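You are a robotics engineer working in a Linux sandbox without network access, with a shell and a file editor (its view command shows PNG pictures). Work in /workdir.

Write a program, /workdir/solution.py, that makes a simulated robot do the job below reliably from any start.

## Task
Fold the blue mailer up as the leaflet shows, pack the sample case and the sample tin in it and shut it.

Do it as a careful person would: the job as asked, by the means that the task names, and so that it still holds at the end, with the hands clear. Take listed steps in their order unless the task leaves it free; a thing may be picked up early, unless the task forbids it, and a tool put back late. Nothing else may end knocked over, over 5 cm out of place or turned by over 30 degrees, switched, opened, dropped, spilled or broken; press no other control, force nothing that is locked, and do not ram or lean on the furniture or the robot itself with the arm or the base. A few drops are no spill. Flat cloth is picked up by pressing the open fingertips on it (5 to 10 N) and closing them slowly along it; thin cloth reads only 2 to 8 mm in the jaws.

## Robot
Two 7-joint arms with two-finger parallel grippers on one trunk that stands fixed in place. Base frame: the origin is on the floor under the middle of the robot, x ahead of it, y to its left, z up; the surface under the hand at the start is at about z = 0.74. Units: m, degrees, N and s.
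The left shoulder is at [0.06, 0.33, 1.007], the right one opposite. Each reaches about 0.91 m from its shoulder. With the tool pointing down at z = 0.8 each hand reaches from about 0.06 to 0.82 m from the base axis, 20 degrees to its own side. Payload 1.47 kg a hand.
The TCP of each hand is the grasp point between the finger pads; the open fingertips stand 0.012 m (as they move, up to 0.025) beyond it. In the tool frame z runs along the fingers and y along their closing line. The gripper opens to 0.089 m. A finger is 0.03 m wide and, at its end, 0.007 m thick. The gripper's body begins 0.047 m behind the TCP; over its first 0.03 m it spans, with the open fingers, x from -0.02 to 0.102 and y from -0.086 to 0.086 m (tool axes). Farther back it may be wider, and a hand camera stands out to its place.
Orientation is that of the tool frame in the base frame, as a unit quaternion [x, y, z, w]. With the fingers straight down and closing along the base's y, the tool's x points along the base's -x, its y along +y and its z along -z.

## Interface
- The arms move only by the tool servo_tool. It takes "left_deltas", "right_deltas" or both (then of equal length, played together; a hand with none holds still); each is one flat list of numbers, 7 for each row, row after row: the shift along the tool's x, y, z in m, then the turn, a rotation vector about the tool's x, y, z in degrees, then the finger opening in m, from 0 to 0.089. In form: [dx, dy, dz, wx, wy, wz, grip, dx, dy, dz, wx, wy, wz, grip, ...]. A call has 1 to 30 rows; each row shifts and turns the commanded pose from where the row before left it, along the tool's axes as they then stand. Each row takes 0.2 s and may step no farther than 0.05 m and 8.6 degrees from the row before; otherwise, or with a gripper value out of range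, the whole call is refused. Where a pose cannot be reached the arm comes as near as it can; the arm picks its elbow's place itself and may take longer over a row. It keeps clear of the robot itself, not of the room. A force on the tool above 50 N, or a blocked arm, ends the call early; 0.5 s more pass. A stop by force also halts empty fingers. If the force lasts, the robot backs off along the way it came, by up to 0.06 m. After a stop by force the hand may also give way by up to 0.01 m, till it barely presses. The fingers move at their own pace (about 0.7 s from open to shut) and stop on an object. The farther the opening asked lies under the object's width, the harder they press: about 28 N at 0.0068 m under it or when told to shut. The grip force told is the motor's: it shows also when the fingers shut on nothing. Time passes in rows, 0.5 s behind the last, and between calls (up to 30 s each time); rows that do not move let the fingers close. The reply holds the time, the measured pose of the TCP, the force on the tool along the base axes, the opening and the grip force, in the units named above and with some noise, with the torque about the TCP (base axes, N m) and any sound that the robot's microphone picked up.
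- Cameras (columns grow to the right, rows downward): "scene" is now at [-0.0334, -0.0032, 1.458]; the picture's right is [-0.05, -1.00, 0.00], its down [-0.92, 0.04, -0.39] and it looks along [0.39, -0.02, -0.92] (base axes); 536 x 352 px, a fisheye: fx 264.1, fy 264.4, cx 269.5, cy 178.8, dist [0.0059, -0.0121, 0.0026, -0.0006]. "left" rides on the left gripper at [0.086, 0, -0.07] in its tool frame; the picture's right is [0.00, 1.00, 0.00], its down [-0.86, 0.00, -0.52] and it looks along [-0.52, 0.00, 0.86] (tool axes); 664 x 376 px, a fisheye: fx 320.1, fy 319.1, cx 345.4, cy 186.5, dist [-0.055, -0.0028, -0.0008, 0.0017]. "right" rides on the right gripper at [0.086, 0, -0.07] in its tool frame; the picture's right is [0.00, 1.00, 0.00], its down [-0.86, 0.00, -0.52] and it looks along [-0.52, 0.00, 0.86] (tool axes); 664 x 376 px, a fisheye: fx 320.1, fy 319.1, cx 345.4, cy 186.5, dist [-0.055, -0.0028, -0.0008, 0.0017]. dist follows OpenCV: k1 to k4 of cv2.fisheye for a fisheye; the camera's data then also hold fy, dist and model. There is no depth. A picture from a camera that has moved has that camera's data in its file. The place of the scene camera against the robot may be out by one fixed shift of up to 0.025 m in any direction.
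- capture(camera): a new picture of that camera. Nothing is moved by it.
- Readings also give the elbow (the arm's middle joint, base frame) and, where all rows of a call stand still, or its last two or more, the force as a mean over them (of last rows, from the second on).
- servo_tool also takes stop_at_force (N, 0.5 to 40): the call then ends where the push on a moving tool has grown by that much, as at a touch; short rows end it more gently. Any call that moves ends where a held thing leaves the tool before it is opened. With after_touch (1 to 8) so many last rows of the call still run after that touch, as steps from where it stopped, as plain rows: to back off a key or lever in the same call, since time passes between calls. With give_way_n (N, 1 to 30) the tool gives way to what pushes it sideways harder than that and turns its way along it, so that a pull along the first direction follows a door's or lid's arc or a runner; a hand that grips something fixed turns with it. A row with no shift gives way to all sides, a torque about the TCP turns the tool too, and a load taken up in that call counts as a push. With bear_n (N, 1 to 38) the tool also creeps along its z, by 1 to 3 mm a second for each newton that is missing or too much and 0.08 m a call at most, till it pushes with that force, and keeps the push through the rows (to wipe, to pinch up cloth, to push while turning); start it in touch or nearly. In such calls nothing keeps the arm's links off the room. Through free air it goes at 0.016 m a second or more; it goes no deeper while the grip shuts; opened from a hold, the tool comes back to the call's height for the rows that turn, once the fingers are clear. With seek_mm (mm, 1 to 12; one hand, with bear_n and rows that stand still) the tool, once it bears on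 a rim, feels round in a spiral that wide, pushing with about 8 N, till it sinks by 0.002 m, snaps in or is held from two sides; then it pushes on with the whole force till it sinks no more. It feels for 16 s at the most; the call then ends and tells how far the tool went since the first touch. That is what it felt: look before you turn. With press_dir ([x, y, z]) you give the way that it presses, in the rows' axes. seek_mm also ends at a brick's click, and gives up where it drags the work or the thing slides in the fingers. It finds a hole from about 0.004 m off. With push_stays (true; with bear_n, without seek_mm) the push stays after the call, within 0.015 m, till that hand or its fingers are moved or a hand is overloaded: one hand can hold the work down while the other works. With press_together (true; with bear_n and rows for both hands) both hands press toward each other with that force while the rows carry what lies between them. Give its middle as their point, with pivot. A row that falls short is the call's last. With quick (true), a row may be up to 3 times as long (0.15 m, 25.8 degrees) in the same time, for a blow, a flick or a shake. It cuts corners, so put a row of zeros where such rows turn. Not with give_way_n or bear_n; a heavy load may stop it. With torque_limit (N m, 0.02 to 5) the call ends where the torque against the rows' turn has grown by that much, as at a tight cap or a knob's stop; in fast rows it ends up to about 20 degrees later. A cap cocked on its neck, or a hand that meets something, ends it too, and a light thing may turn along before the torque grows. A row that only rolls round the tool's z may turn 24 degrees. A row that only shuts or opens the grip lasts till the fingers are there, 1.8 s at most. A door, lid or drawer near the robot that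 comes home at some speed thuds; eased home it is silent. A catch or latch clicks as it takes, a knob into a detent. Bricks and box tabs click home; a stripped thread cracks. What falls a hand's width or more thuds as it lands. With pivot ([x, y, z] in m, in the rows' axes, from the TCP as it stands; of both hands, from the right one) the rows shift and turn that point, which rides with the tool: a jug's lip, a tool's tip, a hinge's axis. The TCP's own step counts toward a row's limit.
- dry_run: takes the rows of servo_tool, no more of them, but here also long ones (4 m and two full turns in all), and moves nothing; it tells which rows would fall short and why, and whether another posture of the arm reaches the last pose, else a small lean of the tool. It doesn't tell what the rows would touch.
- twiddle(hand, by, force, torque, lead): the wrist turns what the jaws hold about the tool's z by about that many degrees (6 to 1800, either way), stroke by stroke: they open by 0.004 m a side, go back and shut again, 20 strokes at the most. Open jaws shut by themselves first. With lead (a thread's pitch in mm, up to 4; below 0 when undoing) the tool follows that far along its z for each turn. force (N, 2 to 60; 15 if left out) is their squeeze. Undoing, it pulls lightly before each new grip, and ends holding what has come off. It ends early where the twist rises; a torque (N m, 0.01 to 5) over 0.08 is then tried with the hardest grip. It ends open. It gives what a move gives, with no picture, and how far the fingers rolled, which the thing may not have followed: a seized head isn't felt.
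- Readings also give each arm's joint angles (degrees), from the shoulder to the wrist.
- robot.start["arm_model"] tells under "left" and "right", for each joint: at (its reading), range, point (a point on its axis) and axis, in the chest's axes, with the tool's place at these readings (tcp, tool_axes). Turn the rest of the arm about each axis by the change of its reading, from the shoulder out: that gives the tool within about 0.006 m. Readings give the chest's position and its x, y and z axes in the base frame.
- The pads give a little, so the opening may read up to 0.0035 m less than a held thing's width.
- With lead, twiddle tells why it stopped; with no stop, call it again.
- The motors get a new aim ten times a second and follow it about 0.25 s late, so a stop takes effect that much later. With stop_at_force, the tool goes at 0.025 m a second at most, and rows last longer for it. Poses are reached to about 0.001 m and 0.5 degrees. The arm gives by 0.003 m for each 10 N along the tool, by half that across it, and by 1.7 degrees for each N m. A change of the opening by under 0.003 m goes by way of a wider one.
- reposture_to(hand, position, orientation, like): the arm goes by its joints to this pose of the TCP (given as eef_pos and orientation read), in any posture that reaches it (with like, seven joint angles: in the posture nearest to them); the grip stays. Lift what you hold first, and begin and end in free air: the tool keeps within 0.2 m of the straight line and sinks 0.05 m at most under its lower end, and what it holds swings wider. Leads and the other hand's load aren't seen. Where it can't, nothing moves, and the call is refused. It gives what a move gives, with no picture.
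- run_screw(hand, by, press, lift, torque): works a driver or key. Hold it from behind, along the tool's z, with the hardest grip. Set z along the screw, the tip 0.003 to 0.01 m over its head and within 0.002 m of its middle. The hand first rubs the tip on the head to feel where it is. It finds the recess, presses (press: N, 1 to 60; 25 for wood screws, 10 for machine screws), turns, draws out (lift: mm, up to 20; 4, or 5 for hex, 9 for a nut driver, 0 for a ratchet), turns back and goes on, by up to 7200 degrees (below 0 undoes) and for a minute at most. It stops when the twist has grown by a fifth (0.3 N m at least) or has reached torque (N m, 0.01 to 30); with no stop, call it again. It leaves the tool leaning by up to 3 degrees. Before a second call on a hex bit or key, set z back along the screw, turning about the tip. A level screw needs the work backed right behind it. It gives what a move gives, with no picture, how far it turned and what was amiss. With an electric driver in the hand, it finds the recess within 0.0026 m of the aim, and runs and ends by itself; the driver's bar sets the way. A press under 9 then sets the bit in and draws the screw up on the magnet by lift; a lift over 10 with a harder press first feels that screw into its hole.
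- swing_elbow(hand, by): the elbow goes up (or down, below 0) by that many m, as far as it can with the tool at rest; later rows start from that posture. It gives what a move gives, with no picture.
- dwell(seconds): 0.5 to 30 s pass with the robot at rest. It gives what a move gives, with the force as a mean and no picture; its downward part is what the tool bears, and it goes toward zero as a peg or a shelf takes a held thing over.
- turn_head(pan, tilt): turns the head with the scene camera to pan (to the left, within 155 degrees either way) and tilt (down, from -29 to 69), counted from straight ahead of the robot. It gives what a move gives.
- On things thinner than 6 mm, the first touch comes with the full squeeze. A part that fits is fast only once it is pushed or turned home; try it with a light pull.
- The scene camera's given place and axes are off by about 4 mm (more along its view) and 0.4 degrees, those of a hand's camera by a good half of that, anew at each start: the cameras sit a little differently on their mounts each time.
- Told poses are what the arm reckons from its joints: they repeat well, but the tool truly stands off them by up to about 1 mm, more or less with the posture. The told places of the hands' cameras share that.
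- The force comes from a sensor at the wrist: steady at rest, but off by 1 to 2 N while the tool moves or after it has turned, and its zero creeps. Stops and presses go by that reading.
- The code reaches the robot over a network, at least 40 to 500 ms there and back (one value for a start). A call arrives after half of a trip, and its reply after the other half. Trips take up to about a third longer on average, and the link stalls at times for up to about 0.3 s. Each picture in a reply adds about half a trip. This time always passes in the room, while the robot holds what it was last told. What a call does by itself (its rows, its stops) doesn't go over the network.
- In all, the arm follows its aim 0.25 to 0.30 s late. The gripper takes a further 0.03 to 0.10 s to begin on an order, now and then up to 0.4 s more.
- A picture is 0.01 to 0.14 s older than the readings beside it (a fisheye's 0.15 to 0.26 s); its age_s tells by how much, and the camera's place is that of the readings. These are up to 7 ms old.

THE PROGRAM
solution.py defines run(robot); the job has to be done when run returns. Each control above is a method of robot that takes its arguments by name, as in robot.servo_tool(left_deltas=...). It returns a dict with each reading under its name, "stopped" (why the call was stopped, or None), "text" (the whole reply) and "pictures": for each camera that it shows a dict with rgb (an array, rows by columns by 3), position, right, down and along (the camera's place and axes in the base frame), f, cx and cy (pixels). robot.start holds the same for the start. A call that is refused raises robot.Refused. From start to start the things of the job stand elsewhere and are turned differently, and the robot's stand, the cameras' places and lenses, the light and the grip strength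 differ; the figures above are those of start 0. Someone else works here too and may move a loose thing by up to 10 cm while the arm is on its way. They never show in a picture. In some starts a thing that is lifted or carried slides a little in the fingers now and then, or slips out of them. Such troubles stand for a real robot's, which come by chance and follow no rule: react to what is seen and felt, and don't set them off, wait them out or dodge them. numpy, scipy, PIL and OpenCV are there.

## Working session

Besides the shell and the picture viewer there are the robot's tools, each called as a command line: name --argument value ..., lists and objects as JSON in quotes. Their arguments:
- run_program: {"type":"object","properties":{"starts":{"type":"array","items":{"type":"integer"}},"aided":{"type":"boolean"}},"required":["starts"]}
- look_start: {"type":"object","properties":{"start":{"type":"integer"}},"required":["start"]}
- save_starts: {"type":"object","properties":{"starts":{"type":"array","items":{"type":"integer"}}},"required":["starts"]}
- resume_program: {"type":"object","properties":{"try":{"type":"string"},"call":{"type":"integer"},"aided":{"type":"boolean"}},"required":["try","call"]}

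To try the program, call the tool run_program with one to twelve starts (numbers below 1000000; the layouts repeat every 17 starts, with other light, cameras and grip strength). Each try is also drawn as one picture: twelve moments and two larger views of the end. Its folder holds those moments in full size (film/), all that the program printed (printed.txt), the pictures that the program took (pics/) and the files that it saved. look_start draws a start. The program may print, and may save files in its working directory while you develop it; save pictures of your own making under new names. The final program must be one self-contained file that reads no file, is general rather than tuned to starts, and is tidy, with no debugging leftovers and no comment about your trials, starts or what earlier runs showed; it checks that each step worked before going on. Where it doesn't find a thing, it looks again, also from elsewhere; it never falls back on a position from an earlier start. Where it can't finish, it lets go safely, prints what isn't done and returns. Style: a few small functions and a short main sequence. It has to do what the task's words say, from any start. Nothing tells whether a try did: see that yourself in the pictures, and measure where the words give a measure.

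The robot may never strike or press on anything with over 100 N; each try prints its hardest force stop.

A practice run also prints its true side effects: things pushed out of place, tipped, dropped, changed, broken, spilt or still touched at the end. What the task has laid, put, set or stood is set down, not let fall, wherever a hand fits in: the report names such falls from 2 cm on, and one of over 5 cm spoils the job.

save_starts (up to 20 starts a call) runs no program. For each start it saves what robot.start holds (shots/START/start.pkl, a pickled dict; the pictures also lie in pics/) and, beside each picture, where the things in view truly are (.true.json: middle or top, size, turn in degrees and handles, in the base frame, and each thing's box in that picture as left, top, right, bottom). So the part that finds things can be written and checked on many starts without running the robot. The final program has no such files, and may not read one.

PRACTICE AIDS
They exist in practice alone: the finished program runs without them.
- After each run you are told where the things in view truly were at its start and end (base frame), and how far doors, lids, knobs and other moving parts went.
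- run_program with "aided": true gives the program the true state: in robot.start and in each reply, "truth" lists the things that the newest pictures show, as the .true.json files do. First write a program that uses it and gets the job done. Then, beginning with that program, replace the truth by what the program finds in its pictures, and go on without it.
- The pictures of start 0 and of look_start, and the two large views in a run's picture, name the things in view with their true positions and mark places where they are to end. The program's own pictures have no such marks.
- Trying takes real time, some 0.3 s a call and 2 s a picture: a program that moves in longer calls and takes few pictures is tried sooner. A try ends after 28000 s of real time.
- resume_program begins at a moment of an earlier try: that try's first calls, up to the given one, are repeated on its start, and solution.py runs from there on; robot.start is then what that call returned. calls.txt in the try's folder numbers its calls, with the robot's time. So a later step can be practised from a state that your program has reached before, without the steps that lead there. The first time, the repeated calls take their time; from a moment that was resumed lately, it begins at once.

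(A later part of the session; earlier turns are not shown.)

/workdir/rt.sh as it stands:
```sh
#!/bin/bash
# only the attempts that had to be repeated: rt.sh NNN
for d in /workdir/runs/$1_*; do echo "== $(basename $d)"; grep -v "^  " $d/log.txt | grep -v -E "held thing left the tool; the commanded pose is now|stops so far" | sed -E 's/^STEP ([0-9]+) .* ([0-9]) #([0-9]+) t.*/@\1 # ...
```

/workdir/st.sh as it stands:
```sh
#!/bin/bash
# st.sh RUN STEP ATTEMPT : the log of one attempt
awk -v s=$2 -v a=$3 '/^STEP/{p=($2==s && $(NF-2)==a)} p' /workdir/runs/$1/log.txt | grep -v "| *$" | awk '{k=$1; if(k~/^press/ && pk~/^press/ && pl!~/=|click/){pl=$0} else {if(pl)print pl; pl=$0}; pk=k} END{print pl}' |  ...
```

run_program --starts '[17,21,23,24,27,28,30,31,32,33]' --aided true

```text
start 17: the program ran to its end; ended at 1258 s after 532 calls; force stops 0; side effects: none; picture: runs/042_start17/film.png
truly, at the start (base frame, m): blue mailer middle [0.565, -0.143, 0.741], turned -103.0 degrees; sample case middle [0.688, -0.37, 0.749], turned -36.0 degrees; blue mailer inside top [0.569, -0.144, 0.743], turned -103.0 degrees; sample tin middle [0.654, 0.193, 0.749], turned 126.0 degrees; blue mailer left front ear middle [0.508, -0.013, 0.741], turned to -0.0 degrees (shut 90.0, open 0.0); blue mailer left inner wall middle [0.608, 0.046, 0.741], turned to 0.0 degrees (shut 90.0, open 0.0); blue mailer left wall top middle [0.6, 0.013, 0.741], turned to 0.0 degrees (shut 90.0, open 0.0); blue mailer left outer wall middle [0.593, -0.021, 0.741], turned to -0.0 degrees (shut 90.0, open 0.0); blue mailer front wall middle [0.482, -0.124, 0.741], turned to 0.0 degrees (shut 90.0, open 0.0); blue mailer left back ear middle [0.672, -0.051, 0.741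], turned to 0.0 degrees (shut 90.0, open 0.0); blue mailer back wall middle [0.649, -0.162, 0.741], turned to -0.0 degrees (shut 90.0, open 0.0); blue mailer right front ear middle [0.458, -0.235, 0.741], turned to -0.0 degrees (shut 90.0, open 0.0); blue mailer left lid wing middle [0.754, -0.078, 0.741], turned to 0.0 degrees (shut 90.0, open 0.0)
truly, at the end (base frame, m): blue mailer right wall top middle [0.519, -0.097, 0.804], turned to 92.9 degrees (shut 90.0, open 0.0); blue mailer left wall top middle [0.518, 0.083, 0.804], turned to 92.8 degrees (shut 90.0, open 0.0); blue mailer right outer wall middle [0.519, -0.101, 0.773], turned to 89.6 degrees (shut 90.0, open 0.0); blue mailer left outer wall middle [0.518, 0.087, 0.773], turned to 89.6 degrees (shut 90.0, open 0.0); blue mailer right inner wall middle [0.519, -0.093, 0.773], turned to 86.4 degrees (shut 90.0, open 0.0); blue mailer left lid wing middle [0.519, 0.073, 0.779], turned to 94.1 degrees (shut 90.0, open 0.0); blue mailer right lid wing middle [0.52, -0.085, 0.779], turned to 99.1 degrees (shut 90.0, open 0.0); blue mailer left inner wall middle [0.518, 0.079, 0.773], turned to 86.5 degrees (shut 90.0, open 0.0); blue mailer lid middle [0.519, -0.007, 0.802], turned to 91.3 degrees (shut 90.0, open 0.0); blue mailer back wall middle [0.572, -0.007, 0.773], turned to 91.2 degrees (shut 90.0, open 0.0); blue mailer front wall middle [0.464, -0.007, 0.773], turned to 89.1 degrees (shut 90.0, open 0.0)
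truly, parts that move: blue mailer left front ear turns from 90 (shut) to 0 (open) degrees: -0 at the start, -55.3 to 157.1 on the way, 89.5 at the end; blue mailer left inner wall turns from 90 (shut) to 0 (open) degrees: 0 at the start, 0 to 108.5 on the way, 86.5 at the end; blue mailer left wall top turns from 90 (shut) to 0 (open) degrees: 0 at the start, -0.5 to 97.9 on the way, 92.8 at the end; blue mailer left outer wall turns from 90 (shut) to 0 (open) degrees: -0 at the start, -0.1 to 90.4 on the way, 89.6 at the end; blue mailer front wall turns from 90 (shut) to 0 (open) degrees: 0 at the start, 0 to 154 on the way, 89.1 at the end; blue mailer left back ear turns from 90 (shut) to 0 (open) degrees: 0 at the start, -67.2 to 156 on the way, 89.9 at the end; blue mailer back wall turns from 90 (shut) to 0 (open) degrees: -0 at the start, -0 to 157.7 on the way, 91.2 at the end; blue mailer right front ear turns from 90 (shut) to 0 (open) degrees: -0 at the start, -55.3 to 157.5 on the way, 89.5 at the end
The mailer is folded, packed and shut.

start 21: the program ran to its end; ended at 1212 s after 584 calls; force stops 1, the hardest at 50 N; side effects: none; picture: runs/042_start21/film.png
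truly, at the start (base frame, m): blue mailer middle [0.583, 0.009, 0.741], turned 175.0 degrees; sample case middle [0.527, -0.403, 0.749], turned -60.0 degrees; blue mailer inside top [0.582, 0.005, 0.743], turned 175.0 degrees; sample tin middle [0.579, 0.232, 0.749], turned 151.0 degrees; blue mailer right lid wing middle [0.463, -0.151, 0.741], turned to 0.0 degrees (shut 90.0, open 0.0); blue mailer right back ear middle [0.462, -0.065, 0.741], turned to 0.0 degrees (shut 90.0, open 0.0); blue mailer lid middle [0.567, -0.16, 0.741], turned to -0.0 degrees (shut 90.0, open 0.0); blue mailer tuck flap middle [0.56, -0.24, 0.741], turned to -0.0 degrees (shut 90.0, open 0.0); blue mailer back wall middle [0.575, -0.076, 0.741], turned to -0.0 degrees (shut 90.0, open 0.0); blue mailer right outer wall middle [0.458, 0.02, 0.741], turned to -0.0 degrees (shut 90.0, open 0.0); blue mailer right wall top middle [0.423, 0.023, 0.741], turned to 0.0 degrees (shut 90.0, open 0.0); blue mailer right inner wall middle [0.389, 0.026, 0.741], turned to 0.0 degrees (shut 90.0, open 0.0); blue mailer right front ear middle [0.477, 0.103, 0.741], turned to -0.0 degrees (shut 90.0, open 0.0); blue mailer left lid wing middle [0.672, -0.169, 0.741], turned to 0.0 degrees (shut 90.0, open 0.0); blue mailer left back ear middle [0.688, -0.085, 0.741], turned to 0.0 degrees (shut 90.0, open 0.0); blue mailer front wall middle [0.59, 0.094, 0.741], turned to 0.0 degrees (shut 90.0, open 0.0)
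truly, at the end (base frame, m): blue mailer right wall top middle [0.522, -0.099, 0.804], turned to 93.1 degrees (shut 90.0, open 0.0); blue mailer left wall top middle [0.52, 0.081, 0.804], turned to 92.6 degrees (shut 90.0, open 0.0); blue mailer right outer wall middle [0.522, -0.102, 0.773], turned to 89.6 degrees (shut 90.0, open 0.0); blue mailer left outer wall middle [0.519, 0.085, 0.773], turned to 89.6 degrees (shut 90.0, open 0.0); blue mailer right inner wall middle [0.522, -0.095, 0.773], turned to 86.3 degrees (shut 90.0, open 0.0); blue mailer right lid wing middle [0.523, -0.088, 0.779], turned to 97.1 degrees (shut 90.0, open 0.0); blue mailer left inner wall middle [0.52, 0.077, 0.773], turned to 86.7 degrees (shut 90.0, open 0.0); blue mailer left lid wing middle [0.521, 0.071, 0.779], turned to 96.1 degrees (shut 90.0, open 0.0); blue mailer lid middle [0.521, -0.009, 0.802], turned to 91.3 degrees (shut 90.0, open 0.0); blue mailer back wall middle [0.574, -0.008, 0.773], turned to 91.2 degrees (shut 90.0, open 0.0); blue mailer front wall middle [0.466, -0.01, 0.773], turned to 89.1 degrees (shut 90.0, open 0.0); leaflet middle [0.937, -0.2, 0.873], turned -106.0 degrees
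truly, parts that move: blue mailer right lid wing turns from 90 (shut) to 0 (open) degrees: 0 at the start, 0 to 165.9 on the way, 97.1 at the end; blue mailer right back ear turns from 90 (shut) to 0 (open) degrees: 0 at the start, -66 to 154.2 on the way, 89.5 at the end; blue mailer lid turns from 90 (shut) to 0 (open) degrees: -0 at the start, -65.6 to 91.3 on the way, 91.3 at the end; blue mailer tuck flap turns from 90 (shut) to 0 (open) degrees: -0 at the start, -0 to 112.6 on the way, 88.3 at the end; blue mailer back wall turns from 90 (shut) to 0 (open) degrees: -0 at the start, -0 to 157.3 on the way, 91.2 at the end; blue mailer right outer wall turns from 90 (shut) to 0 (open) degrees: -0 at the start, -0.1 to 90.4 on the way, 89.6 at the end; blue mailer right wall top turns from 90 (shut) to 0 (open) degrees: 0 at the start, -0.2 to 98.1 on the way, 93.1 at the end; blue mailer right inner wall turns from 90 (shut) to 0 (open) degrees: 0 at the start, 0 to 109.5 on the way, 86.3 at the end
The mailer is folded, packed and shut.

start 23: the program ran to its end; ended at 1071 s after 534 calls; force stops 0; side effects: none; picture: runs/042_start23/film.png
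truly, at the start (base frame, m): blue mailer middle [0.512, 0.005, 0.741], turned -111.0 degrees; sample case middle [0.571, -0.284, 0.749], turned 11.0 degrees; blue mailer inside top [0.515, 0.003, 0.743], turned -111.0 degrees; sample tin middle [0.604, 0.335, 0.749], turned 149.0 degrees; blue mailer left front ear middle [0.475, 0.142, 0.741], turned to -0.0 degrees (shut 90.0, open 0.0); blue mailer right wall top middle [0.453, -0.144, 0.741], turned to 0.0 degrees (shut 90.0, open 0.0); blue mailer right inner wall middle [0.44, -0.176, 0.741], turned to 0.0 degrees (shut 90.0, open 0.0); blue mailer right outer wall middle [0.466, -0.111, 0.741], turned to -0.0 degrees (shut 90.0, open 0.0); blue mailer left inner wall middle [0.583, 0.186, 0.741], turned to 0.0 degrees (shut 90.0, open 0.0); blue mailer left wall top middle [0.57, 0.154, 0.741], turned to 0.0 degrees (shut 90.0, open 0.0); blue mailer right front ear middle [0.392, -0.07, 0.741], turned to -0.0 degrees (shut 90.0, open 0.0); blue mailer right back ear middle [0.548, -0.132, 0.741], turned to 0.0 degrees (shut 90.0, open 0.0); blue mailer left outer wall middle [0.557, 0.121, 0.741], turned to -0.0 degrees (shut 90.0, open 0.0); blue mailer front wall middle [0.432, 0.036, 0.741], turned to 0.0 degrees (shut 90.0, open 0.0); blue mailer back wall middle [0.591, -0.026, 0.741], turned to -0.0 degrees (shut 90.0, open 0.0); blue mailer right lid wing middle [0.631, -0.155, 0.741], turned to 0.0 degrees (shut 90.0, open 0.0)
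truly, at the end (base frame, m): blue mailer right wall top middle [0.518, -0.102, 0.804], turned to 92.9 degrees (shut 90.0, open 0.0); blue mailer left wall top middle [0.515, 0.079, 0.804], turned to 92.7 degrees (shut 90.0, open 0.0); blue mailer right outer wall middle [0.518, -0.105, 0.773], turned to 89.6 degrees (shut 90.0, open 0.0); blue mailer left outer wall middle [0.515, 0.082, 0.773], turned to 89.6 degrees (shut 90.0, open 0.0); blue mailer right inner wall middle [0.518, -0.098, 0.773], turned to 86.5 degrees (shut 90.0, open 0.0); blue mailer right lid wing middle [0.519, -0.091, 0.779], turned to 96.8 degrees (shut 90.0, open 0.0); blue mailer left lid wing middle [0.517, 0.069, 0.779], turned to 93.9 degrees (shut 90.0, open 0.0); blue mailer left inner wall middle [0.515, 0.075, 0.773], turned to 86.7 degrees (shut 90.0, open 0.0); blue mailer lid middle [0.517, -0.011, 0.802], turned to 91.3 degrees (shut 90.0, open 0.0); blue mailer back wall middle [0.57, -0.011, 0.773], turned to 91.2 degrees (shut 90.0, open 0.0); blue mailer front wall middle [0.462, -0.012, 0.773], turned to 89.1 degrees (shut 90.0, open 0.0)
truly, parts that move: blue mailer left front ear turns from 90 (shut) to 0 (open) degrees: -0 at the start, -58.9 to 156.8 on the way, 89.5 at the end; blue mailer right wall top turns from 90 (shut) to 0 (open) degrees: 0 at the start, -0.3 to 98.2 on the way, 92.9 at the end; blue mailer right inner wall turns from 90 (shut) to 0 (open) degrees: 0 at the start, 0 to 109.4 on the way, 86.5 at the end; blue mailer right outer wall turns from 90 (shut) to 0 (open) degrees: -0 at the start, -0.1 to 90.4 on the way, 89.6 at the end; blue mailer left inner wall turns from 90 (shut) to 0 (open) degrees: 0 at the start, 0 to 109.5 on the way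, 86.7 at the end; blue mailer left wall top turns from 90 (shut) to 0 (open) degrees: 0 at the start, 0 to 98 on the way, 92.7 at the end; blue mailer right front ear turns from 90 (shut) to 0 (open) degrees: -0 at the start, -58.9 to 155 on the way, 89.5 at the end; blue mailer right back ear turns from 90 (shut) to 0 (open) degrees: 0 at the start, -67.7 to 155.8 on the way, 89.5 at the end
The mailer is folded, packed and shut.

start 24: the program ran to its end; ended at 1316 s after 601 calls; force stops 0; side effects: none; picture: runs/042_start24/film.png
truly, at the start (base frame, m): blue mailer middle [0.621, -0.09, 0.741], turned 164.0 degrees; sample case middle [0.721, -0.379, 0.749], turned 103.0 degrees; blue mailer inside top [0.62, -0.094, 0.743], turned 164.0 degrees; sample tin middle [0.681, 0.186, 0.749], turned 105.0 degrees
truly, at the end (base frame, m): blue mailer middle [0.54, -0.081, 0.741], turned -130.0 degrees; sample case middle [0.53, -0.11, 0.752], turned -42.0 degrees; blue mailer inside top [0.543, -0.083, 0.743], turned -130.0 degrees; sample tin middle [0.574, 0.479, 0.749], turned 170.0 degrees; blue mailer right lid wing middle [0.528, -0.174, 0.861], turned to 97.0 degrees (shut 90.0, open 0.0); blue mailer tuck flap middle [0.592, -0.124, 0.927], turned to 53.9 degrees (shut 90.0, open 0.0); blue mailer lid middle [0.596, -0.127, 0.855], turned to -9.0 degrees (shut 90.0, open 0.0); blue mailer right wall top middle [0.482, -0.15, 0.804], turned to 93.2 degrees (shut 90.0, open 0.0); blue mailer right back ear middle [0.508, -0.171, 0.774], turned to 89.4 degrees (shut 90.0, open 0.0); blue mailer right outer wall middle [0.48, -0.152, 0.773], turned to 89.6 degrees (shut 90.0, open 0.0); blue mailer right inner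 wall middle [0.485, -0.147, 0.773], turned to 86.1 degrees (shut 90.0, open 0.0); blue mailer left wall top middle [0.598, -0.011, 0.804], turned to 92.8 degrees (shut 90.0, open 0.0); blue mailer back wall middle [0.584, -0.117, 0.773], turned to 84.7 degrees (shut 90.0, open 0.0); blue mailer left lid wing middle [0.629, -0.053, 0.861], turned to 98.7 degrees (shut 90.0, open 0.0); blue mailer left outer wall middle [0.6, -0.009, 0.773], turned to 89.6 degrees (shut 90.0, open 0.0); blue mailer left inner wall middle [0.596, -0.014, 0.773], turned to 86.5 degrees (shut 90.0, open 0.0)
truly, parts that move: blue mailer tuck flap turns from 90 (shut) to 0 (open) degrees: -0 at the start, -0 to 115.3 on the way, 53.9 at the end; blue mailer right lid wing turns from 90 (shut) to 0 (open) degrees: 0 at the start, 0 to 165.8 on the way, 97 at the end; blue mailer lid turns from 90 (shut) to 0 (open) degrees: -0 at the start, -66.8 to 8.2 on the way, -9 at the end; blue mailer left lid wing turns from 90 (shut) to 0 (open) degrees: 0 at the start, 0 to 167.6 on the way, 98.7 at the end; blue mailer right back ear turns from 90 (shut) to 0 (open) degrees: 0 at the start, -67.8 to 155.2 on the way, 89.4 at the end; blue mailer back wall turns from 90 (shut) to 0 (open) degrees: -0 at the start, -0 to 157.8 on the way, 84.7 at the end; blue mailer left back ear turns from 90 (shut) to 0 (open) degrees: 0 at the start, -67.8 to 156.1 on the way, 89.4 at the end; blue mailer right outer wall turns from 90 (shut) to 0 (open) degrees: -0 at the start, -0.1 to 90.4 on the way, 89.6 at the end
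Could not 20: dev stop. Not done: 20; 21; 22.

start 27: the program ran to its end; ended at 1106 s after 539 calls; force stops 0; side effects: none; picture: runs/042_start27/film.png
truly, at the start (base frame, m): blue mailer middle [0.562, -0.114, 0.741], turned 154.0 degrees; sample case middle [0.492, -0.48, 0.749], turned 8.0 degrees; blue mailer inside top [0.56, -0.117, 0.743], turned 154.0 degrees; sample tin middle [0.683, 0.192, 0.749], turned -119.0 degrees; blue mailer right front ear middle [0.496, 0.012, 0.741], turned to -0.0 degrees (shut 90.0, open 0.0); blue mailer right inner wall middle [0.387, -0.029, 0.741], turned to 0.0 degrees (shut 90.0, open 0.0); blue mailer right wall top middle [0.418, -0.044, 0.741], turned to 0.0 degrees (shut 90.0, open 0.0); blue mailer right outer wall middle [0.449, -0.059, 0.741], turned to -0.0 degrees (shut 90.0, open 0.0); blue mailer right lid wing middle [0.393, -0.22, 0.741], turned to 0.0 degrees (shut 90.0, open 0.0); blue mailer lid middle [0.488, -0.266, 0.741], turned to -0.0 degrees (shut 90.0, open 0.0); blue mailer front wall middle [0.599, -0.037, 0.741], turned to 0.0 degrees (shut 90.0, open 0.0); blue mailer tuck flap middle [0.453, -0.338, 0.741], turned to -0.0 degrees (shut 90.0, open 0.0); blue mailer right back ear middle [0.423, -0.14, 0.741], turned to 0.0 degrees (shut 90.0, open 0.0); blue mailer back wall middle [0.525, -0.191, 0.741], turned to -0.0 degrees (shut 90.0, open 0.0); blue mailer left lid wing middle [0.583, -0.312, 0.741], turned to 0.0 degrees (shut 90.0, open 0.0); blue mailer left back ear middle [0.628, -0.239, 0.741], turned to 0.0 degrees (shut 90.0, open 0.0)
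truly, at the end (base frame, m): blue mailer right wall top middle [0.526, -0.098, 0.804], turned to 93.5 degrees (shut 90.0, open 0.0); blue mailer left wall top middle [0.523, 0.083, 0.804], turned to 93.4 degrees (shut 90.0, open 0.0); blue mailer right outer wall middle [0.526, -0.101, 0.773], turned to 89.6 degrees (shut 90.0, open 0.0); blue mailer left outer wall middle [0.522, 0.086, 0.773], turned to 89.6 degrees (shut 90.0, open 0.0); blue mailer left lid wing middle [0.524, 0.075, 0.779], turned to 89.1 degrees (shut 90.0, open 0.0); blue mailer right inner wall middle [0.526, -0.094, 0.773], turned to 85.8 degrees (shut 90.0, open 0.0); blue mailer right lid wing middle [0.527, -0.086, 0.779], turned to 97.2 degrees (shut 90.0, open 0.0); blue mailer left inner wall middle [0.523, 0.079, 0.773], turned to 86.0 degrees (shut 90.0, open 0.0); blue mailer lid middle [0.524, -0.007, 0.802], turned to 91.3 degrees (shut 90.0, open 0.0); blue mailer back wall middle [0.577, -0.006, 0.773], turned to 91.2 degrees (shut 90.0, open 0.0); blue mailer front wall middle [0.47, -0.008, 0.773], turned to 89.1 degrees (shut 90.0, open 0.0)
truly, parts that move: blue mailer right front ear turns from 90 (shut) to 0 (open) degrees: -0 at the start, -52.4 to 155.2 on the way, 89.5 at the end; blue mailer right inner wall turns from 90 (shut) to 0 (open) degrees: 0 at the start, 0 to 108.3 on the way, 85.8 at the end; blue mailer right wall top turns from 90 (shut) to 0 (open) degrees: 0 at the start, -0.8 to 98 on the way, 93.5 at the end; blue mailer right outer wall turns from 90 (shut) to 0 (open) degrees: -0 at the start, -0.1 to 90.4 on the way, 89.6 at the end; blue mailer right lid wing turns from 90 (shut) to 0 (open) degrees: 0 at the start, 0 to 166.1 on the way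, 97.2 at the end; blue mailer lid turns from 90 (shut) to 0 (open) degrees: -0 at the start, -64.6 to 91.3 on the way, 91.3 at the end; blue mailer front wall turns from 90 (shut) to 0 (open) degrees: 0 at the start, 0 to 153.2 on the way, 89.1 at the end; blue mailer tuck flap turns from 90 (shut) to 0 (open) degrees: -0 at the start, -0 to 114.8 on the way, 88.3 at the end
The mailer is folded, packed and shut.

start 28: the program ran to its end; ended at 658 s after 295 calls; force stops 0; side effects: none; picture: runs/042_start28/film.png
truly, at the start (base frame, m): blue mailer middle [0.451, -0.105, 0.741], turned -95.0 degrees; sample case middle [0.595, -0.343, 0.749], turned 97.0 degrees; blue mailer inside top [0.455, -0.105, 0.743], turned -95.0 degrees; sample tin middle [0.409, 0.274, 0.749], turned -132.0 degrees; blue mailer left inner wall middle [0.467, 0.088, 0.741], turned to 0.0 degrees (shut 90.0, open 0.0); blue mailer right inner wall middle [0.435, -0.299, 0.741], turned to 0.0 degrees (shut 90.0, open 0.0); blue mailer left wall top middle [0.464, 0.054, 0.741], turned to 0.0 degrees (shut 90.0, open 0.0); blue mailer right wall top middle [0.438, -0.264, 0.741], turned to 0.0 degrees (shut 90.0, open 0.0); blue mailer left outer wall middle [0.461, 0.019, 0.741], turned to -0.0 degrees (shut 90.0, open 0.0); blue mailer right outer wall middle [0.441, -0.23, 0.741], turned to -0.0 degrees (shut 90.0, open 0.0); blue mailer left front ear middle [0.377, 0.015, 0.741], turned to -0.0 degrees (shut 90.0, open 0.0); blue mailer right back ear middle [0.526, -0.225, 0.741], turned to 0.0 degrees (shut 90.0, open 0.0); blue mailer right front ear middle [0.358, -0.212, 0.741], turned to -0.0 degrees (shut 90.0, open 0.0); blue mailer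 left back ear middle [0.544, 0.001, 0.741], turned to 0.0 degrees (shut 90.0, open 0.0); blue mailer right lid wing middle [0.611, -0.224, 0.741], turned to 0.0 degrees (shut 90.0, open 0.0); blue mailer left lid wing middle [0.629, -0.014, 0.741], turned to 0.0 degrees (shut 90.0, open 0.0)
truly, at the end (base frame, m): blue mailer middle [0.519, 0.023, 0.741], turned -103.0 degrees; sample case middle [0.606, -0.484, 0.749], turned 90.0 degrees; blue mailer inside top [0.522, 0.022, 0.743], turned -103.0 degrees; sample tin middle [0.442, 0.478, 0.749], turned -132.0 degrees; blue mailer right lid wing middle [0.587, -0.1, 0.847], turned to 19.3 degrees (shut 90.0, open 0.0); blue mailer left lid wing middle [0.634, 0.103, 0.847], turned to 16.8 degrees (shut 90.0, open 0.0); blue mailer left inner wall middle [0.562, 0.212, 0.742], turned to -0.0 degrees (shut 90.0, open 0.0); blue mailer left front ear middle [0.473, 0.146, 0.769], turned to -31.4 degrees (shut 90.0, open 0.0); blue mailer right inner wall middle [0.475, -0.167, 0.742], turned to 0.0 degrees (shut 90.0, open 0.0); blue mailer right back ear middle [0.562, -0.101, 0.77], turned to -28.4 degrees (shut 90.0, open 0.0); blue mailer left wall top middle [0.554, 0.179, 0.742], turned to -0.0 degrees (shut 90.0, open 0.0); blue mailer right wall top middle [0.483, -0.133, 0.742], turned to 0.6 degrees (shut 90.0, open 0.0); blue mailer left outer wall middle [0.546, 0.145, 0.742], turned to 0.0 degrees (shut 90.0, open 0.0); blue mailer left back ear middle [0.613, 0.113, 0.769], turned to -35.5 degrees (shut 90.0, open 0.0); blue mailer right outer wall middle [0.491, -0.099, 0.742], turned to 0.0 degrees (shut 90.0, open 0.0); blue mailer tuck flap middle [0.67, -0.012, 0.9], turned to 0.0 degrees (shut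 90.0, open 0.0)
truly, parts that move: blue mailer left inner wall turns from 90 (shut) to 0 (open) degrees: 0 at the start, 0 to 0 on the way, -0 at the end; blue mailer right inner wall turns from 90 (shut) to 0 (open) degrees: 0 at the start, 0 to 0 on the way, 0 at the end; blue mailer left wall top turns from 90 (shut) to 0 (open) degrees: 0 at the start, 0 to 0 on the way, -0 at the end; blue mailer right wall top turns from 90 (shut) to 0 (open) degrees: 0 at the start, 0 to 0.8 on the way, 0.6 at the end; blue mailer left outer wall turns from 90 (shut) to 0 (open) degrees: -0 at the start, -0 to 0.9 on the way, 0 at the end; blue mailer right outer wall turns from 90 (shut) to 0 (open) degrees: -0 at the start, -0.1 to 0.7 on the way, 0 at the end; blue mailer left front ear turns from 90 (shut) to 0 (open) degrees: -0 at the start, -58.4 to 0.1 on the way, -31.4 at the end; blue mailer right back ear turns from 90 (shut) to 0 (open) degrees: 0 at the start, -65 to 0.1 on the way, -28.4 at the end
Could not 8: dev stop. Not done: 8; 9; 10; 11; 12; 13; 14; 15; 16; 17; 18; 19; 20; 21; 22.

start 30: the program ran to its end; ended at 1232 s after 573 calls; force stops 0; side effects: none; picture: runs/042_start30/film.png
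truly, at the start (base frame, m): blue mailer middle [0.597, -0.028, 0.741], turned 143.0 degrees; sample case middle [0.725, -0.355, 0.749], turned -106.0 degrees; blue mailer inside top [0.594, -0.031, 0.743], turned 143.0 degrees; sample tin middle [0.464, 0.376, 0.749], turned 141.0 degrees; blue mailer left lid wing middle [0.577, -0.227, 0.741], turned to 0.0 degrees (shut 90.0, open 0.0); blue mailer lid middle [0.494, -0.163, 0.741], turned to -0.0 degrees (shut 90.0, open 0.0); blue mailer tuck flap middle [0.445, -0.226, 0.741], turned to -0.0 degrees (shut 90.0, open 0.0); blue mailer left back ear middle [0.636, -0.164, 0.741], turned to 0.0 degrees (shut 90.0, open 0.0); blue mailer back wall middle [0.545, -0.096, 0.741], turned to -0.0 degrees (shut 90.0, open 0.0); blue mailer right inner wall middle [0.442, 0.09, 0.741], turned to 0.0 degrees (shut 90.0, open 0.0); blue mailer right wall top middle [0.47, 0.069, 0.741], turned to 0.0 degrees (shut 90.0, open 0.0); blue mailer right lid wing middle [0.41, -0.099, 0.741], turned to 0.0 degrees (shut 90.0, open 0.0); blue mailer left outer wall middle [0.696, -0.104, 0.741], turned to -0.0 degrees (shut 90.0, open 0.0); blue mailer right front ear middle [0.557, 0.108, 0.741], turned to -0.0 degrees (shut 90.0, open 0.0); blue mailer right outer wall middle [0.497, 0.048, 0.741], turned to -0.0 degrees (shut 90.0, open 0.0); blue mailer left wall top middle [0.724, -0.125, 0.741], turned to 0.0 degrees (shut 90.0, open 0.0)
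truly, at the end (base frame, m): blue mailer right wall top middle [0.524, -0.091, 0.804], turned to 93.2 degrees (shut 90.0, open 0.0); blue mailer left wall top middle [0.519, 0.089, 0.804], turned to 92.6 degrees (shut 90.0, open 0.0); blue mailer right outer wall middle [0.524, -0.095, 0.773], turned to 89.6 degrees (shut 90.0, open 0.0); blue mailer left outer wall middle [0.519, 0.092, 0.773], turned to 89.6 degrees (shut 90.0, open 0.0); blue mailer left lid wing middle [0.52, 0.081, 0.779], turned to 90.4 degrees (shut 90.0, open 0.0); blue mailer right inner wall middle [0.524, -0.088, 0.773], turned to 86.1 degrees (shut 90.0, open 0.0); blue mailer right lid wing middle [0.525, -0.08, 0.779], turned to 97.6 degrees (shut 90.0, open 0.0); blue mailer left inner wall middle [0.519, 0.085, 0.773], turned to 86.8 degrees (shut 90.0, open 0.0); blue mailer lid middle [0.522, -0.001, 0.802], turned to 91.3 degrees (shut 90.0, open 0.0); blue mailer back wall middle [0.575, 0.0, 0.773], turned to 91.2 degrees (shut 90.0, open 0.0); blue mailer front wall middle [0.467, -0.003, 0.773], turned to 89.1 degrees (shut 90.0, open 0.0)
truly, parts that move: blue mailer left lid wing turns from 90 (shut) to 0 (open) degrees: 0 at the start, 0 to 169.3 on the way, 90.4 at the end; blue mailer lid turns from 90 (shut) to 0 (open) degrees: -0 at the start, -65.8 to 91.3 on the way, 91.3 at the end; blue mailer tuck flap turns from 90 (shut) to 0 (open) degrees: -0 at the start, -0 to 115.5 on the way, 88.3 at the end; blue mailer left back ear turns from 90 (shut) to 0 (open) degrees: 0 at the start, -64.7 to 158.3 on the way, 89.5 at the end; blue mailer back wall turns from 90 (shut) to 0 (open) degrees: -0 at the start, -0 to 156.9 on the way, 91.2 at the end; blue mailer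 right inner wall turns from 90 (shut) to 0 (open) degrees: 0 at the start, 0 to 110.5 on the way, 86.1 at the end; blue mailer right wall top turns from 90 (shut) to 0 (open) degrees: 0 at the start, -0.7 to 98.4 on the way, 93.2 at the end; blue mailer right lid wing turns from 90 (shut) to 0 (open) degrees: 0 at the start, 0 to 166.6 on the way, 97.6 at the end
The mailer is folded, packed and shut.

start 31: the program ran to its end; ended at 1351 s after 577 calls; force stops 0; side effects: none; picture: runs/042_start31/film.png
truly, at the start (base frame, m): blue mailer middle [0.675, -0.05, 0.741], turned 122.0 degrees; sample case middle [0.591, -0.43, 0.749], turned 55.0 degrees; blue mailer inside top [0.671, -0.052, 0.743], turned 122.0 degrees; sample tin middle [0.581, 0.282, 0.749], turned -95.0 degrees; blue mailer right inner wall middle [0.571, 0.115, 0.741], turned to 0.0 degrees (shut 90.0, open 0.0); blue mailer right wall top middle [0.59, 0.086, 0.741], turned to 0.0 degrees (shut 90.0, open 0.0); blue mailer tuck flap middle [0.463, -0.182, 0.741], turned to -0.0 degrees (shut 90.0, open 0.0); blue mailer right back ear middle [0.543, 0.002, 0.741], turned to 0.0 degrees (shut 90.0, open 0.0); blue mailer right outer wall middle [0.608, 0.056, 0.741], turned to -0.0 degrees (shut 90.0, open 0.0); blue mailer right lid wing middle [0.475, -0.051, 0.741], turned to 0.0 degrees (shut 90.0, open 0.0); blue mailer lid middle [0.531, -0.14, 0.741], turned to -0.0 degrees (shut 90.0, open 0.0); blue mailer left lid wing middle [0.587, -0.229, 0.741], turned to 0.0 degrees (shut 90.0, open 0.0); blue mailer right front ear middle [0.685, 0.092, 0.741], turned to -0.0 degrees (shut 90.0, open 0.0); blue mailer back wall middle [0.602, -0.095,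 0.741], turned to -0.0 degrees (shut 90.0, open 0.0); blue mailer left back ear middle [0.664, -0.191, 0.741], turned to 0.0 degrees (shut 90.0, open 0.0); blue mailer front wall middle [0.747, -0.004, 0.741], turned to 0.0 degrees (shut 90.0, open 0.0)
truly, at the end (base frame, m): blue mailer right wall top middle [0.516, -0.099, 0.804], turned to 92.6 degrees (shut 90.0, open 0.0); blue mailer left wall top middle [0.516, 0.082, 0.804], turned to 92.9 degrees (shut 90.0, open 0.0); blue mailer right outer wall middle [0.516, -0.102, 0.773], turned to 89.6 degrees (shut 90.0, open 0.0); blue mailer left outer wall middle [0.516, 0.085, 0.773], turned to 89.6 degrees (shut 90.0, open 0.0); blue mailer left lid wing middle [0.517, 0.074, 0.779], turned to 89.2 degrees (shut 90.0, open 0.0); blue mailer right inner wall middle [0.516, -0.095, 0.773], turned to 86.8 degrees (shut 90.0, open 0.0); blue mailer right lid wing middle [0.517, -0.087, 0.779], turned to 97.8 degrees (shut 90.0, open 0.0); blue mailer left inner wall middle [0.516, 0.078, 0.773], turned to 86.4 degrees (shut 90.0, open 0.0); blue mailer lid middle [0.516, -0.009, 0.802], turned to 91.3 degrees (shut 90.0, open 0.0); blue mailer back wall middle [0.57, -0.009, 0.773], turned to 91.2 degrees (shut 90.0, open 0.0); blue mailer front wall middle [0.462, -0.009, 0.773], turned to 89.1 degrees (shut 90.0, open 0.0)
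truly, parts that move: blue mailer right inner wall turns from 90 (shut) to 0 (open) degrees: 0 at the start, 0 to 109.5 on the way, 86.8 at the end; blue mailer right wall top turns from 90 (shut) to 0 (open) degrees: 0 at the start, -0.6 to 98.1 on the way, 92.6 at the end; blue mailer tuck flap turns from 90 (shut) to 0 (open) degrees: -0 at the start, -0 to 114 on the way, 88.3 at the end; blue mailer right back ear turns from 90 (shut) to 0 (open) degrees: 0 at the start, -68.4 to 156.9 on the way, 89.5 at the end; blue mailer right outer wall turns from 90 (shut) to 0 (open) degrees: -0 at the start, -0.1 to 90.4 on the way, 89.6 at the end; blue mailer right lid wing turns from 90 (shut) to 0 (open) degrees: 0 at the start, 0 to 165.7 on the way, 97.8 at the end; blue mailer lid turns from 90 (shut) to 0 (open) degrees: -0 at the start, -66.2 to 91.3 on the way, 91.3 at the end; blue mailer left lid wing turns from 90 (shut) to 0 (open) degrees: 0 at the start, 0 to 166.7 on the way, 89.2 at the end
The mailer is folded, packed and shut.

start 32: the program ran to its end; ended at 1127 s after 525 calls; force stops 0; side effects: none; picture: runs/042_start32/film.png
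truly, at the start (base frame, m): blue mailer middle [0.529, -0.097, 0.741], turned -113.0 degrees; sample case middle [0.535, -0.393, 0.749], turned 131.0 degrees; blue mailer inside top [0.533, -0.098, 0.743], turned -113.0 degrees; sample tin middle [0.672, 0.277, 0.749], turned -75.0 degrees; blue mailer right back ear middle [0.562, -0.234, 0.741], turned to 0.0 degrees (shut 90.0, open 0.0); blue mailer right inner wall middle [0.453, -0.275, 0.741], turned to 0.0 degrees (shut 90.0, open 0.0); blue mailer right wall top middle [0.467, -0.244, 0.741], turned to 0.0 degrees (shut 90.0, open 0.0); blue mailer right lid wing middle [0.644, -0.26, 0.741], turned to 0.0 degrees (shut 90.0, open 0.0); blue mailer right outer wall middle [0.48, -0.212, 0.741], turned to -0.0 degrees (shut 90.0, open 0.0); blue mailer back wall middle [0.608, -0.13, 0.741], turned to -0.0 degrees (shut 90.0, open 0.0); blue mailer right front ear middle [0.407, -0.168, 0.741], turned to -0.0 degrees (shut 90.0, open 0.0); blue mailer lid middle [0.685, -0.163, 0.741], turned to -0.0 degrees (shut 90.0, open 0.0); blue mailer tuck flap middle [0.759, -0.194, 0.741], turned to -0.0 degrees (shut 90.0, open 0.0); blue mailer front wall middle [0.451, -0.063, 0.741], turned to 0.0 degrees (shut 90.0, open 0.0); blue mailer left lid wing middle [0.727, -0.066, 0.741], turned to 0.0 degrees (shut 90.0, open 0.0); blue mailer left back ear middle [0.651, -0.025, 0.741], turned to 0.0 degrees (shut 90.0, open 0.0)
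truly, at the end (base frame, m): blue mailer right wall top middle [0.518, -0.084, 0.804], turned to 93.4 degrees (shut 90.0, open 0.0); blue mailer left wall top middle [0.52, 0.097, 0.804], turned to 92.6 degrees (shut 90.0, open 0.0); blue mailer right outer wall middle [0.518, -0.087, 0.773], turned to 89.6 degrees (shut 90.0, open 0.0); blue mailer left outer wall middle [0.52, 0.1, 0.773], turned to 89.6 degrees (shut 90.0, open 0.0); blue mailer right inner wall middle [0.518, -0.08, 0.773], turned to 86.0 degrees (shut 90.0, open 0.0); blue mailer right lid wing middle [0.519, -0.072, 0.779], turned to 99.5 degrees (shut 90.0, open 0.0); blue mailer left lid wing middle [0.521, 0.087, 0.779], turned to 94.1 degrees (shut 90.0, open 0.0); blue mailer left inner wall middle [0.52, 0.093, 0.773], turned to 86.7 degrees (shut 90.0, open 0.0); blue mailer lid middle [0.519, 0.007, 0.802], turned to 91.3 degrees (shut 90.0, open 0.0); blue mailer back wall middle [0.572, 0.006, 0.773], turned to 91.2 degrees (shut 90.0, open 0.0); blue mailer front wall middle [0.465, 0.007, 0.773], turned to 89.1 degrees (shut 90.0, open 0.0)
truly, parts that move: blue mailer right back ear turns from 90 (shut) to 0 (open) degrees: 0 at the start, -63.7 to 154.4 on the way, 89.5 at the end; blue mailer right inner wall turns from 90 (shut) to 0 (open) degrees: 0 at the start, 0 to 109.6 on the way, 86 at the end; blue mailer right wall top turns from 90 (shut) to 0 (open) degrees: 0 at the start, -0.4 to 98.2 on the way, 93.4 at the end; blue mailer right lid wing turns from 90 (shut) to 0 (open) degrees: 0 at the start, 0 to 169.6 on the way, 99.5 at the end; blue mailer right outer wall turns from 90 (shut) to 0 (open) degrees: -0 at the start, -0.1 to 90.4 on the way, 89.6 at the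 end; blue mailer back wall turns from 90 (shut) to 0 (open) degrees: -0 at the start, -0 to 156.6 on the way, 91.2 at the end; blue mailer right front ear turns from 90 (shut) to 0 (open) degrees: -0 at the start, -55.1 to 156 on the way, 89.5 at the end; blue mailer lid turns from 90 (shut) to 0 (open) degrees: -0 at the start, -66.1 to 91.3 on the way, 91.3 at the end
The mailer is folded, packed and shut.

start 33: the program ran to its end; ended at 1197 s after 525 calls; force stops 0; side effects: none; picture: runs/042_start33/film.png
truly, at the start (base frame, m): blue mailer middle [0.47, -0.192, 0.741], turned -116.0 degrees; sample case middle [0.57, -0.462, 0.749], turned -163.0 degrees; blue mailer inside top [0.474, -0.193, 0.743], turned -116.0 degrees; sample tin middle [0.566, 0.215, 0.749], turned 52.0 degrees; blue mailer right wall top middle [0.399, -0.335, 0.741], turned to 0.0 degrees (shut 90.0, open 0.0); blue mailer right inner wall middle [0.384, -0.365, 0.741], turned to 0.0 degrees (shut 90.0, open 0.0); blue mailer right outer wall middle [0.415, -0.304, 0.741], turned to -0.0 degrees (shut 90.0, open 0.0); blue mailer right back ear middle [0.495, -0.331, 0.741], turned to 0.0 degrees (shut 90.0, open 0.0); blue mailer right lid wing middle [0.575, -0.361, 0.741], turned to 0.0 degrees (shut 90.0, open 0.0); blue mailer right front ear middle [0.344, -0.256, 0.741], turned to -0.0 degrees (shut 90.0, open 0.0); blue mailer back wall middle [0.547, -0.23, 0.741], turned to -0.0 degrees (shut 90.0, open 0.0); blue mailer lid middle [0.622, -0.267, 0.741], turned to -0.0 degrees (shut 90.0, open 0.0); blue mailer left front ear middle [0.445, -0.052, 0.741], turned to -0.0 degrees (shut 90.0, open 0.0); blue mailer front wall middle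 [0.394, -0.154, 0.741], turned to 0.0 degrees (shut 90.0, open 0.0); blue mailer left inner wall middle [0.557, -0.018, 0.741], turned to 0.0 degrees (shut 90.0, open 0.0); blue mailer left wall top middle [0.541, -0.048, 0.741], turned to 0.0 degrees (shut 90.0, open 0.0)
truly, at the end (base frame, m): blue mailer left wall top middle [0.52, 0.081, 0.804], turned to 92.9 degrees (shut 90.0, open 0.0); blue mailer right wall top middle [0.52, -0.099, 0.804], turned to 93.0 degrees (shut 90.0, open 0.0); blue mailer left outer wall middle [0.52, 0.085, 0.773], turned to 89.6 degrees (shut 90.0, open 0.0); blue mailer right outer wall middle [0.52, -0.102, 0.773], turned to 89.6 degrees (shut 90.0, open 0.0); blue mailer left lid wing middle [0.521, 0.072, 0.779], turned to 91.7 degrees (shut 90.0, open 0.0); blue mailer left inner wall middle [0.52, 0.077, 0.773], turned to 86.4 degrees (shut 90.0, open 0.0); blue mailer right inner wall middle [0.52, -0.095, 0.773], turned to 86.4 degrees (shut 90.0, open 0.0); blue mailer right lid wing middle [0.521, -0.088, 0.779], turned to 97.0 degrees (shut 90.0, open 0.0); blue mailer lid middle [0.52, -0.009, 0.802], turned to 91.3 degrees (shut 90.0, open 0.0); blue mailer back wall middle [0.573, -0.009, 0.773], turned to 91.2 degrees (shut 90.0, open 0.0); blue mailer front wall middle [0.465, -0.009, 0.773], turned to 89.1 degrees (shut 90.0, open 0.0); leaflet middle [0.862, -0.244, 0.873], turned -98.0 degrees
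truly, parts that move: blue mailer right wall top turns from 90 (shut) to 0 (open) degrees: 0 at the start, -0.6 to 98.2 on the way, 93 at the end; blue mailer right inner wall turns from 90 (shut) to 0 (open) degrees: 0 at the start, 0 to 109.6 on the way, 86.4 at the end; blue mailer right outer wall turns from 90 (shut) to 0 (open) degrees: -0 at the start, -0.1 to 90.4 on the way, 89.6 at the end; blue mailer right back ear turns from 90 (shut) to 0 (open) degrees: 0 at the start, -68.3 to 154.9 on the way, 89.5 at the end; blue mailer right lid wing turns from 90 (shut) to 0 (open) degrees: 0 at the start, 0 to 165.6 on the way, 97 at the end; blue mailer right front ear turns from 90 (shut) to 0 (open) degrees: -0 at the start, -56.4 to 155.2 on the way, 89.5 at the end; blue mailer back wall turns from 90 (shut) to 0 (open) degrees: -0 at the start, -0 to 158 on the way, 91.2 at the end; blue mailer lid turns from 90 (shut) to 0 (open) degrees: -0 at the start, -65.4 to 91.3 on the way, 91.3 at the end
The mailer is folded, packed and shut.
```

```bash
cd /workdir; ./rt.sh 042
```

```text
== 042_start17
== 042_start21
@2 #43 EXC Blocked('the sample tin has moved') -9,582,-95  ERR 0.2,-0.7,0.1 
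@7 #175 ! 179 slide stopped in row 5 (right hand): the force on the tool passed its limit at 50 N (the reading EXC Blocked('stopped in row 5 (right hand): the force on th
== 042_start23
== 042_start24
@20 #485 EXC Blocked('the sample came down on something') -22,542,-7 bad0.010 back=90 front=87 lid=-21 lw=75 ERR 0.7,5.3,0.0 back+6 front-5 lid-6 lw-4 li+4 ri+4
@20 #513 EXC Blocked('the sample came down on something') -33,549,-10 bad0.011 lw=81 ERR 0.9,5.3,0.6 back+8 front-4 lid-10 lt-5 li+4 ri+4
@20 #544 EXC Blocked('the sample came down on something') 25,554,-27 lid=-13 lw=98 ERR 0.8,2.5,0.5 back+4 lid-5 lt-5 li+4 rw+4 ri+4
@20 #572 EXC Blocked('the sample came down on something') JOINTS 589 put_aside left [ -40.   21.   26.  111.  -12.   50. -170.] JOINTS 594 set_down left [ -40.   21.   26
@20 #600 
== 042_start27
== 042_start28
@1 #24 EXC Blocked('the sample case has moved') 106,454,-4  ERR 1.2,2.7,0.9 
@1 #36 EXC Blocked('the sample case has moved') 98,453,-4 bad0.012 back=6 lid=-6 lbe=8 lfe=11 lt=7 li=9 rbe=11 rfe=11 ri=7 ERR -7.2,1.8,0.5 back+6 lid-6 lbe+8 lfe+11 lt+7
@8 #182 -14,535,4 bad0.019 front=86 lfe=-43 rbe=-1 rfe=66 ERR -11.2,3.1,1.4 back-4 lid+9 lbe-11 lfe-11 lw+6 lo-11 lt+17 li+21 rbe+28 rfe-31 rw+9 ri+12
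@8 #207 -19,530,0 bad0.036 front=77 lfe=-56 rfe=70 ERR -13.5,2.2,0.8 back-7 lid+13 lbe-11 lfe-25 lw+8 lo-13 lt+19 li+24 rbe+30 rfe-33 rw+9 ro-4 ri+14
@8 #231 -31,524,-8 bad0.040 front=78 lfe=-72 rbe=-4 rfe=69 ERR -12.7,3.3,0.8 back-5 lid+13 tuck+4 lbe-14 lfe-41 lw+8 lo-15 lt+20 li+26 rbe+24 rfe-34 rw+9 ri+12 -19,524,-9
@8 #262 JOINTS 274 fold_flap_in right [  18.   23.  -24.  149.   92.   76. -169.] -34,522,-12 bad0.042 front=75 tuck=1 lbe=-51 lfe=-26 lt=19 li=23 rbe=-7 rfe=73 ERR -10.7
@8 #293 
== 042_start30
== 042_start31
@2 #40 EXC Blocked('the sample tin has moved') 50,673,-148  ERR 0.5,-1.5,-0.1 
== 042_start32
== 042_start33
```

```bash
cd /workdir; ./st.sh 042_start24 18 0 | grep -v -E "^(pin|press)" | cut -c1-140; ./st.sh 042_start24 19 0 | grep -v "^match"; ./st.sh 042_start24 20 0 | grep -v "^match"; echo; ./st.sh 042_start21 7 0 | grep -v "stops so" | cut -c1-170; grep "^LOOK" runs/042_start21/log.txt | sed -n '8,9p'; echo; grep -E "^LOOK|match" runs/042_start28/log.txt | head -16 | cut -c1-110; grep "^(1," runs/042_start28/state.txt | sed -E 's/.*\}, (\{.left.: \[.*)/\1/; s/(\.[0-9])[0-9]+/\1/g'
```

```text
STEP 18 fold the tuck flap 0 #436
crease_tuck #445 L 88,-35,66 F2,-1,16 g0 R 0,68,173 F-0,0,-1 g88 | 0,-1,-0 
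crease_tuck #446 L 88,-35,66 F2,-1,16 g0 R 0,68,174 F0,-0,0 g3 | 1,-1,0 lid=-10 tuck=8 
crease_tuck #447 L 88,-34,66 F1,-0,16 g0 R 1,151,109 F-1,4,4 g3 | 1,-1,-0 back=85 lid=-62 tuck=115 
crease_tuck #448 L 88,-34,66 F1,-1,16 g0 R 1,151,108 F-0,4,4 g3 | 1,-1,-0 
crease_tuck #449 L 88,-35,66 F1,-1,16 g0 R 0,119,150 F3,2,3 g3 | 1,-1,-0 back=88 lid=-38 tuck=60 
crease_tuck #450 L 88,-35,66 F1,-1,16 g0 | 1,-1,-0 lid=-33 
LOOK #455 -0,528,-0 bad0.017 3s back=96 lid=-42 tuck=60 ERR 0.6,4.6,-0.1 back+7 front-4 lid-10 lt-4 li+4 rw-4 rt-4 ri+4
STEP 19 pack the case 0 #455
put_in_box #465 R 280,5,21 F0,-0,0 g45 | -1,-5,0 
put_in_box #466 R 229,-17,21 F-0,-0,-0 g45 | -1,-5,0 
put_in_box #469 R 31,-2,49 F-0,-0,0 g45 | -1,-5,0 
set_down #470 R 30,-2,21 F0,-0,-0 g45 | -1,-5,0 
set_down #471 R 31,-1,6 F-0,-0,1 g45 | 1,-5,1 
take_stock #472 R 31,-1,6 F-0,0,0 g45 | 1,-5,1 
set_jaws #473 R 31,-2,6 F-1,-1,3 g52 | 3,-6,1 
set_down #474 R 31,-2,95 F0,0,0 g52 | 3,-6,1 
LOOK #481 3,535,0 bad0.023 2s back=102 front=80 ERR 0.1,13.2,-0.5 back+13 front-13 lid-14 li+4 rw-4 rt-4 ri+4
STEP 20 pack the tin 0 #485
put_in_box #495 L 230,-15,22 F1,0,-1 g52 | 0,-13,0 
put_in_box #498 L 35,3,54 F1,-0,6 g52 | 9,-13,-2 lid=-31 
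set_down #499 L 34,6,52 F0,0,-0 g52 | 9,-13,-2 back=85 lid=-14 
take_stock #500 L 34,6,52 F0,0,-0 g52 | 9,-13,-2 
EXC Blocked('the sample came down on something')
put_aside #501 L 338,541,90 F-0,0,-0 g52 |  lw=79 
LOOK #513 -22,542,-7 bad0.010 2s back=90 front=87 lid=-21 lw=75 ERR 0.7,5.3,0.0 back+6 front-5 lid-6 lw-4 li+4 ri+4

STEP 7 slide the mailer back from the table's edge 0 #175
slide #176 L 255,1,11 F-0,0,0 g0 R 255,-1,10 F-0,0,-0 g0 | -1,1,-0 
slide #179 L 255,1,1 F-1,0,0 g0 R 254,-0,-0 F-0,0,-0 g0 | -1,1,-0 
! 179 slide stopped in row 5 (right hand): the force on the tool passed its limit at 50 N (the reading
take_stock #180 L 255,1,1 F-0,0,0 g0 R 255,-0,0 F-0,-0,-0 g0 | -1,1,-0 
EXC Blocked('stopped in row 5 (right hand): the force on the tool passed its limit at 50 N (the readings are from after the stop); the commanded pose 
LOOK #185 2,402,1 bad0.000 1s  ERR 1.1,-1.0,0.2 lfe+4 rfe+6
LOOK #175 2,402,1 bad0.000 2s front=90 lfe=-20 rfe=-21 ERR 1.0,-0.5,0.2 lfe+7 rfe+7
LOOK #185 2,402,1 bad0.000 1s  ERR 1.1,-1.0,0.2 lfe+4 rfe+6

LOOK #24 106,454,-4 bad0.000 1s  ERR 1.2,2.7,0.8 
  match case left 0.70 341,601,9
  match case right 0.14 327,583,0
  match case right 0.42 342,608,0
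LOOK #36 106,454,-4 bad0.000 1s  ERR 1.2,2.7,0.9 
  match case left 0.69 341,601,9
  match case right 0.15 341,545,3
  match case right 0.52 184,626,90
  match case right 0.08 139,467,90
LOOK #52 98,453,-4 bad0.012 1s back=6 lid=-6 lbe=8 lfe=11 lt=7 li=9 rbe=11 rfe=11 ri=7 ERR -7.2,1.8,0.5 back+6
  match case left 0.69 339,601,9
  match case right 0.12 331,583,0
  match case right 0.52 342,606,0
  match case right 0.50 342,607,0
  match case left 0.59 475,615,3
  match case right 0.00 -599,1,177
{'left': [0.5, 1.9, 1.7, -2.9, 3.7, -8.1], 'right': [0.8, 2.5, -32.9, -22.8, -18.5, 21.4], 'scene': [2.3, -10.4, 9.2, 0.5, 0.1, -6.0]}, 321.0, 805.0, {'left': 479.0, 'right': 480.0})
```

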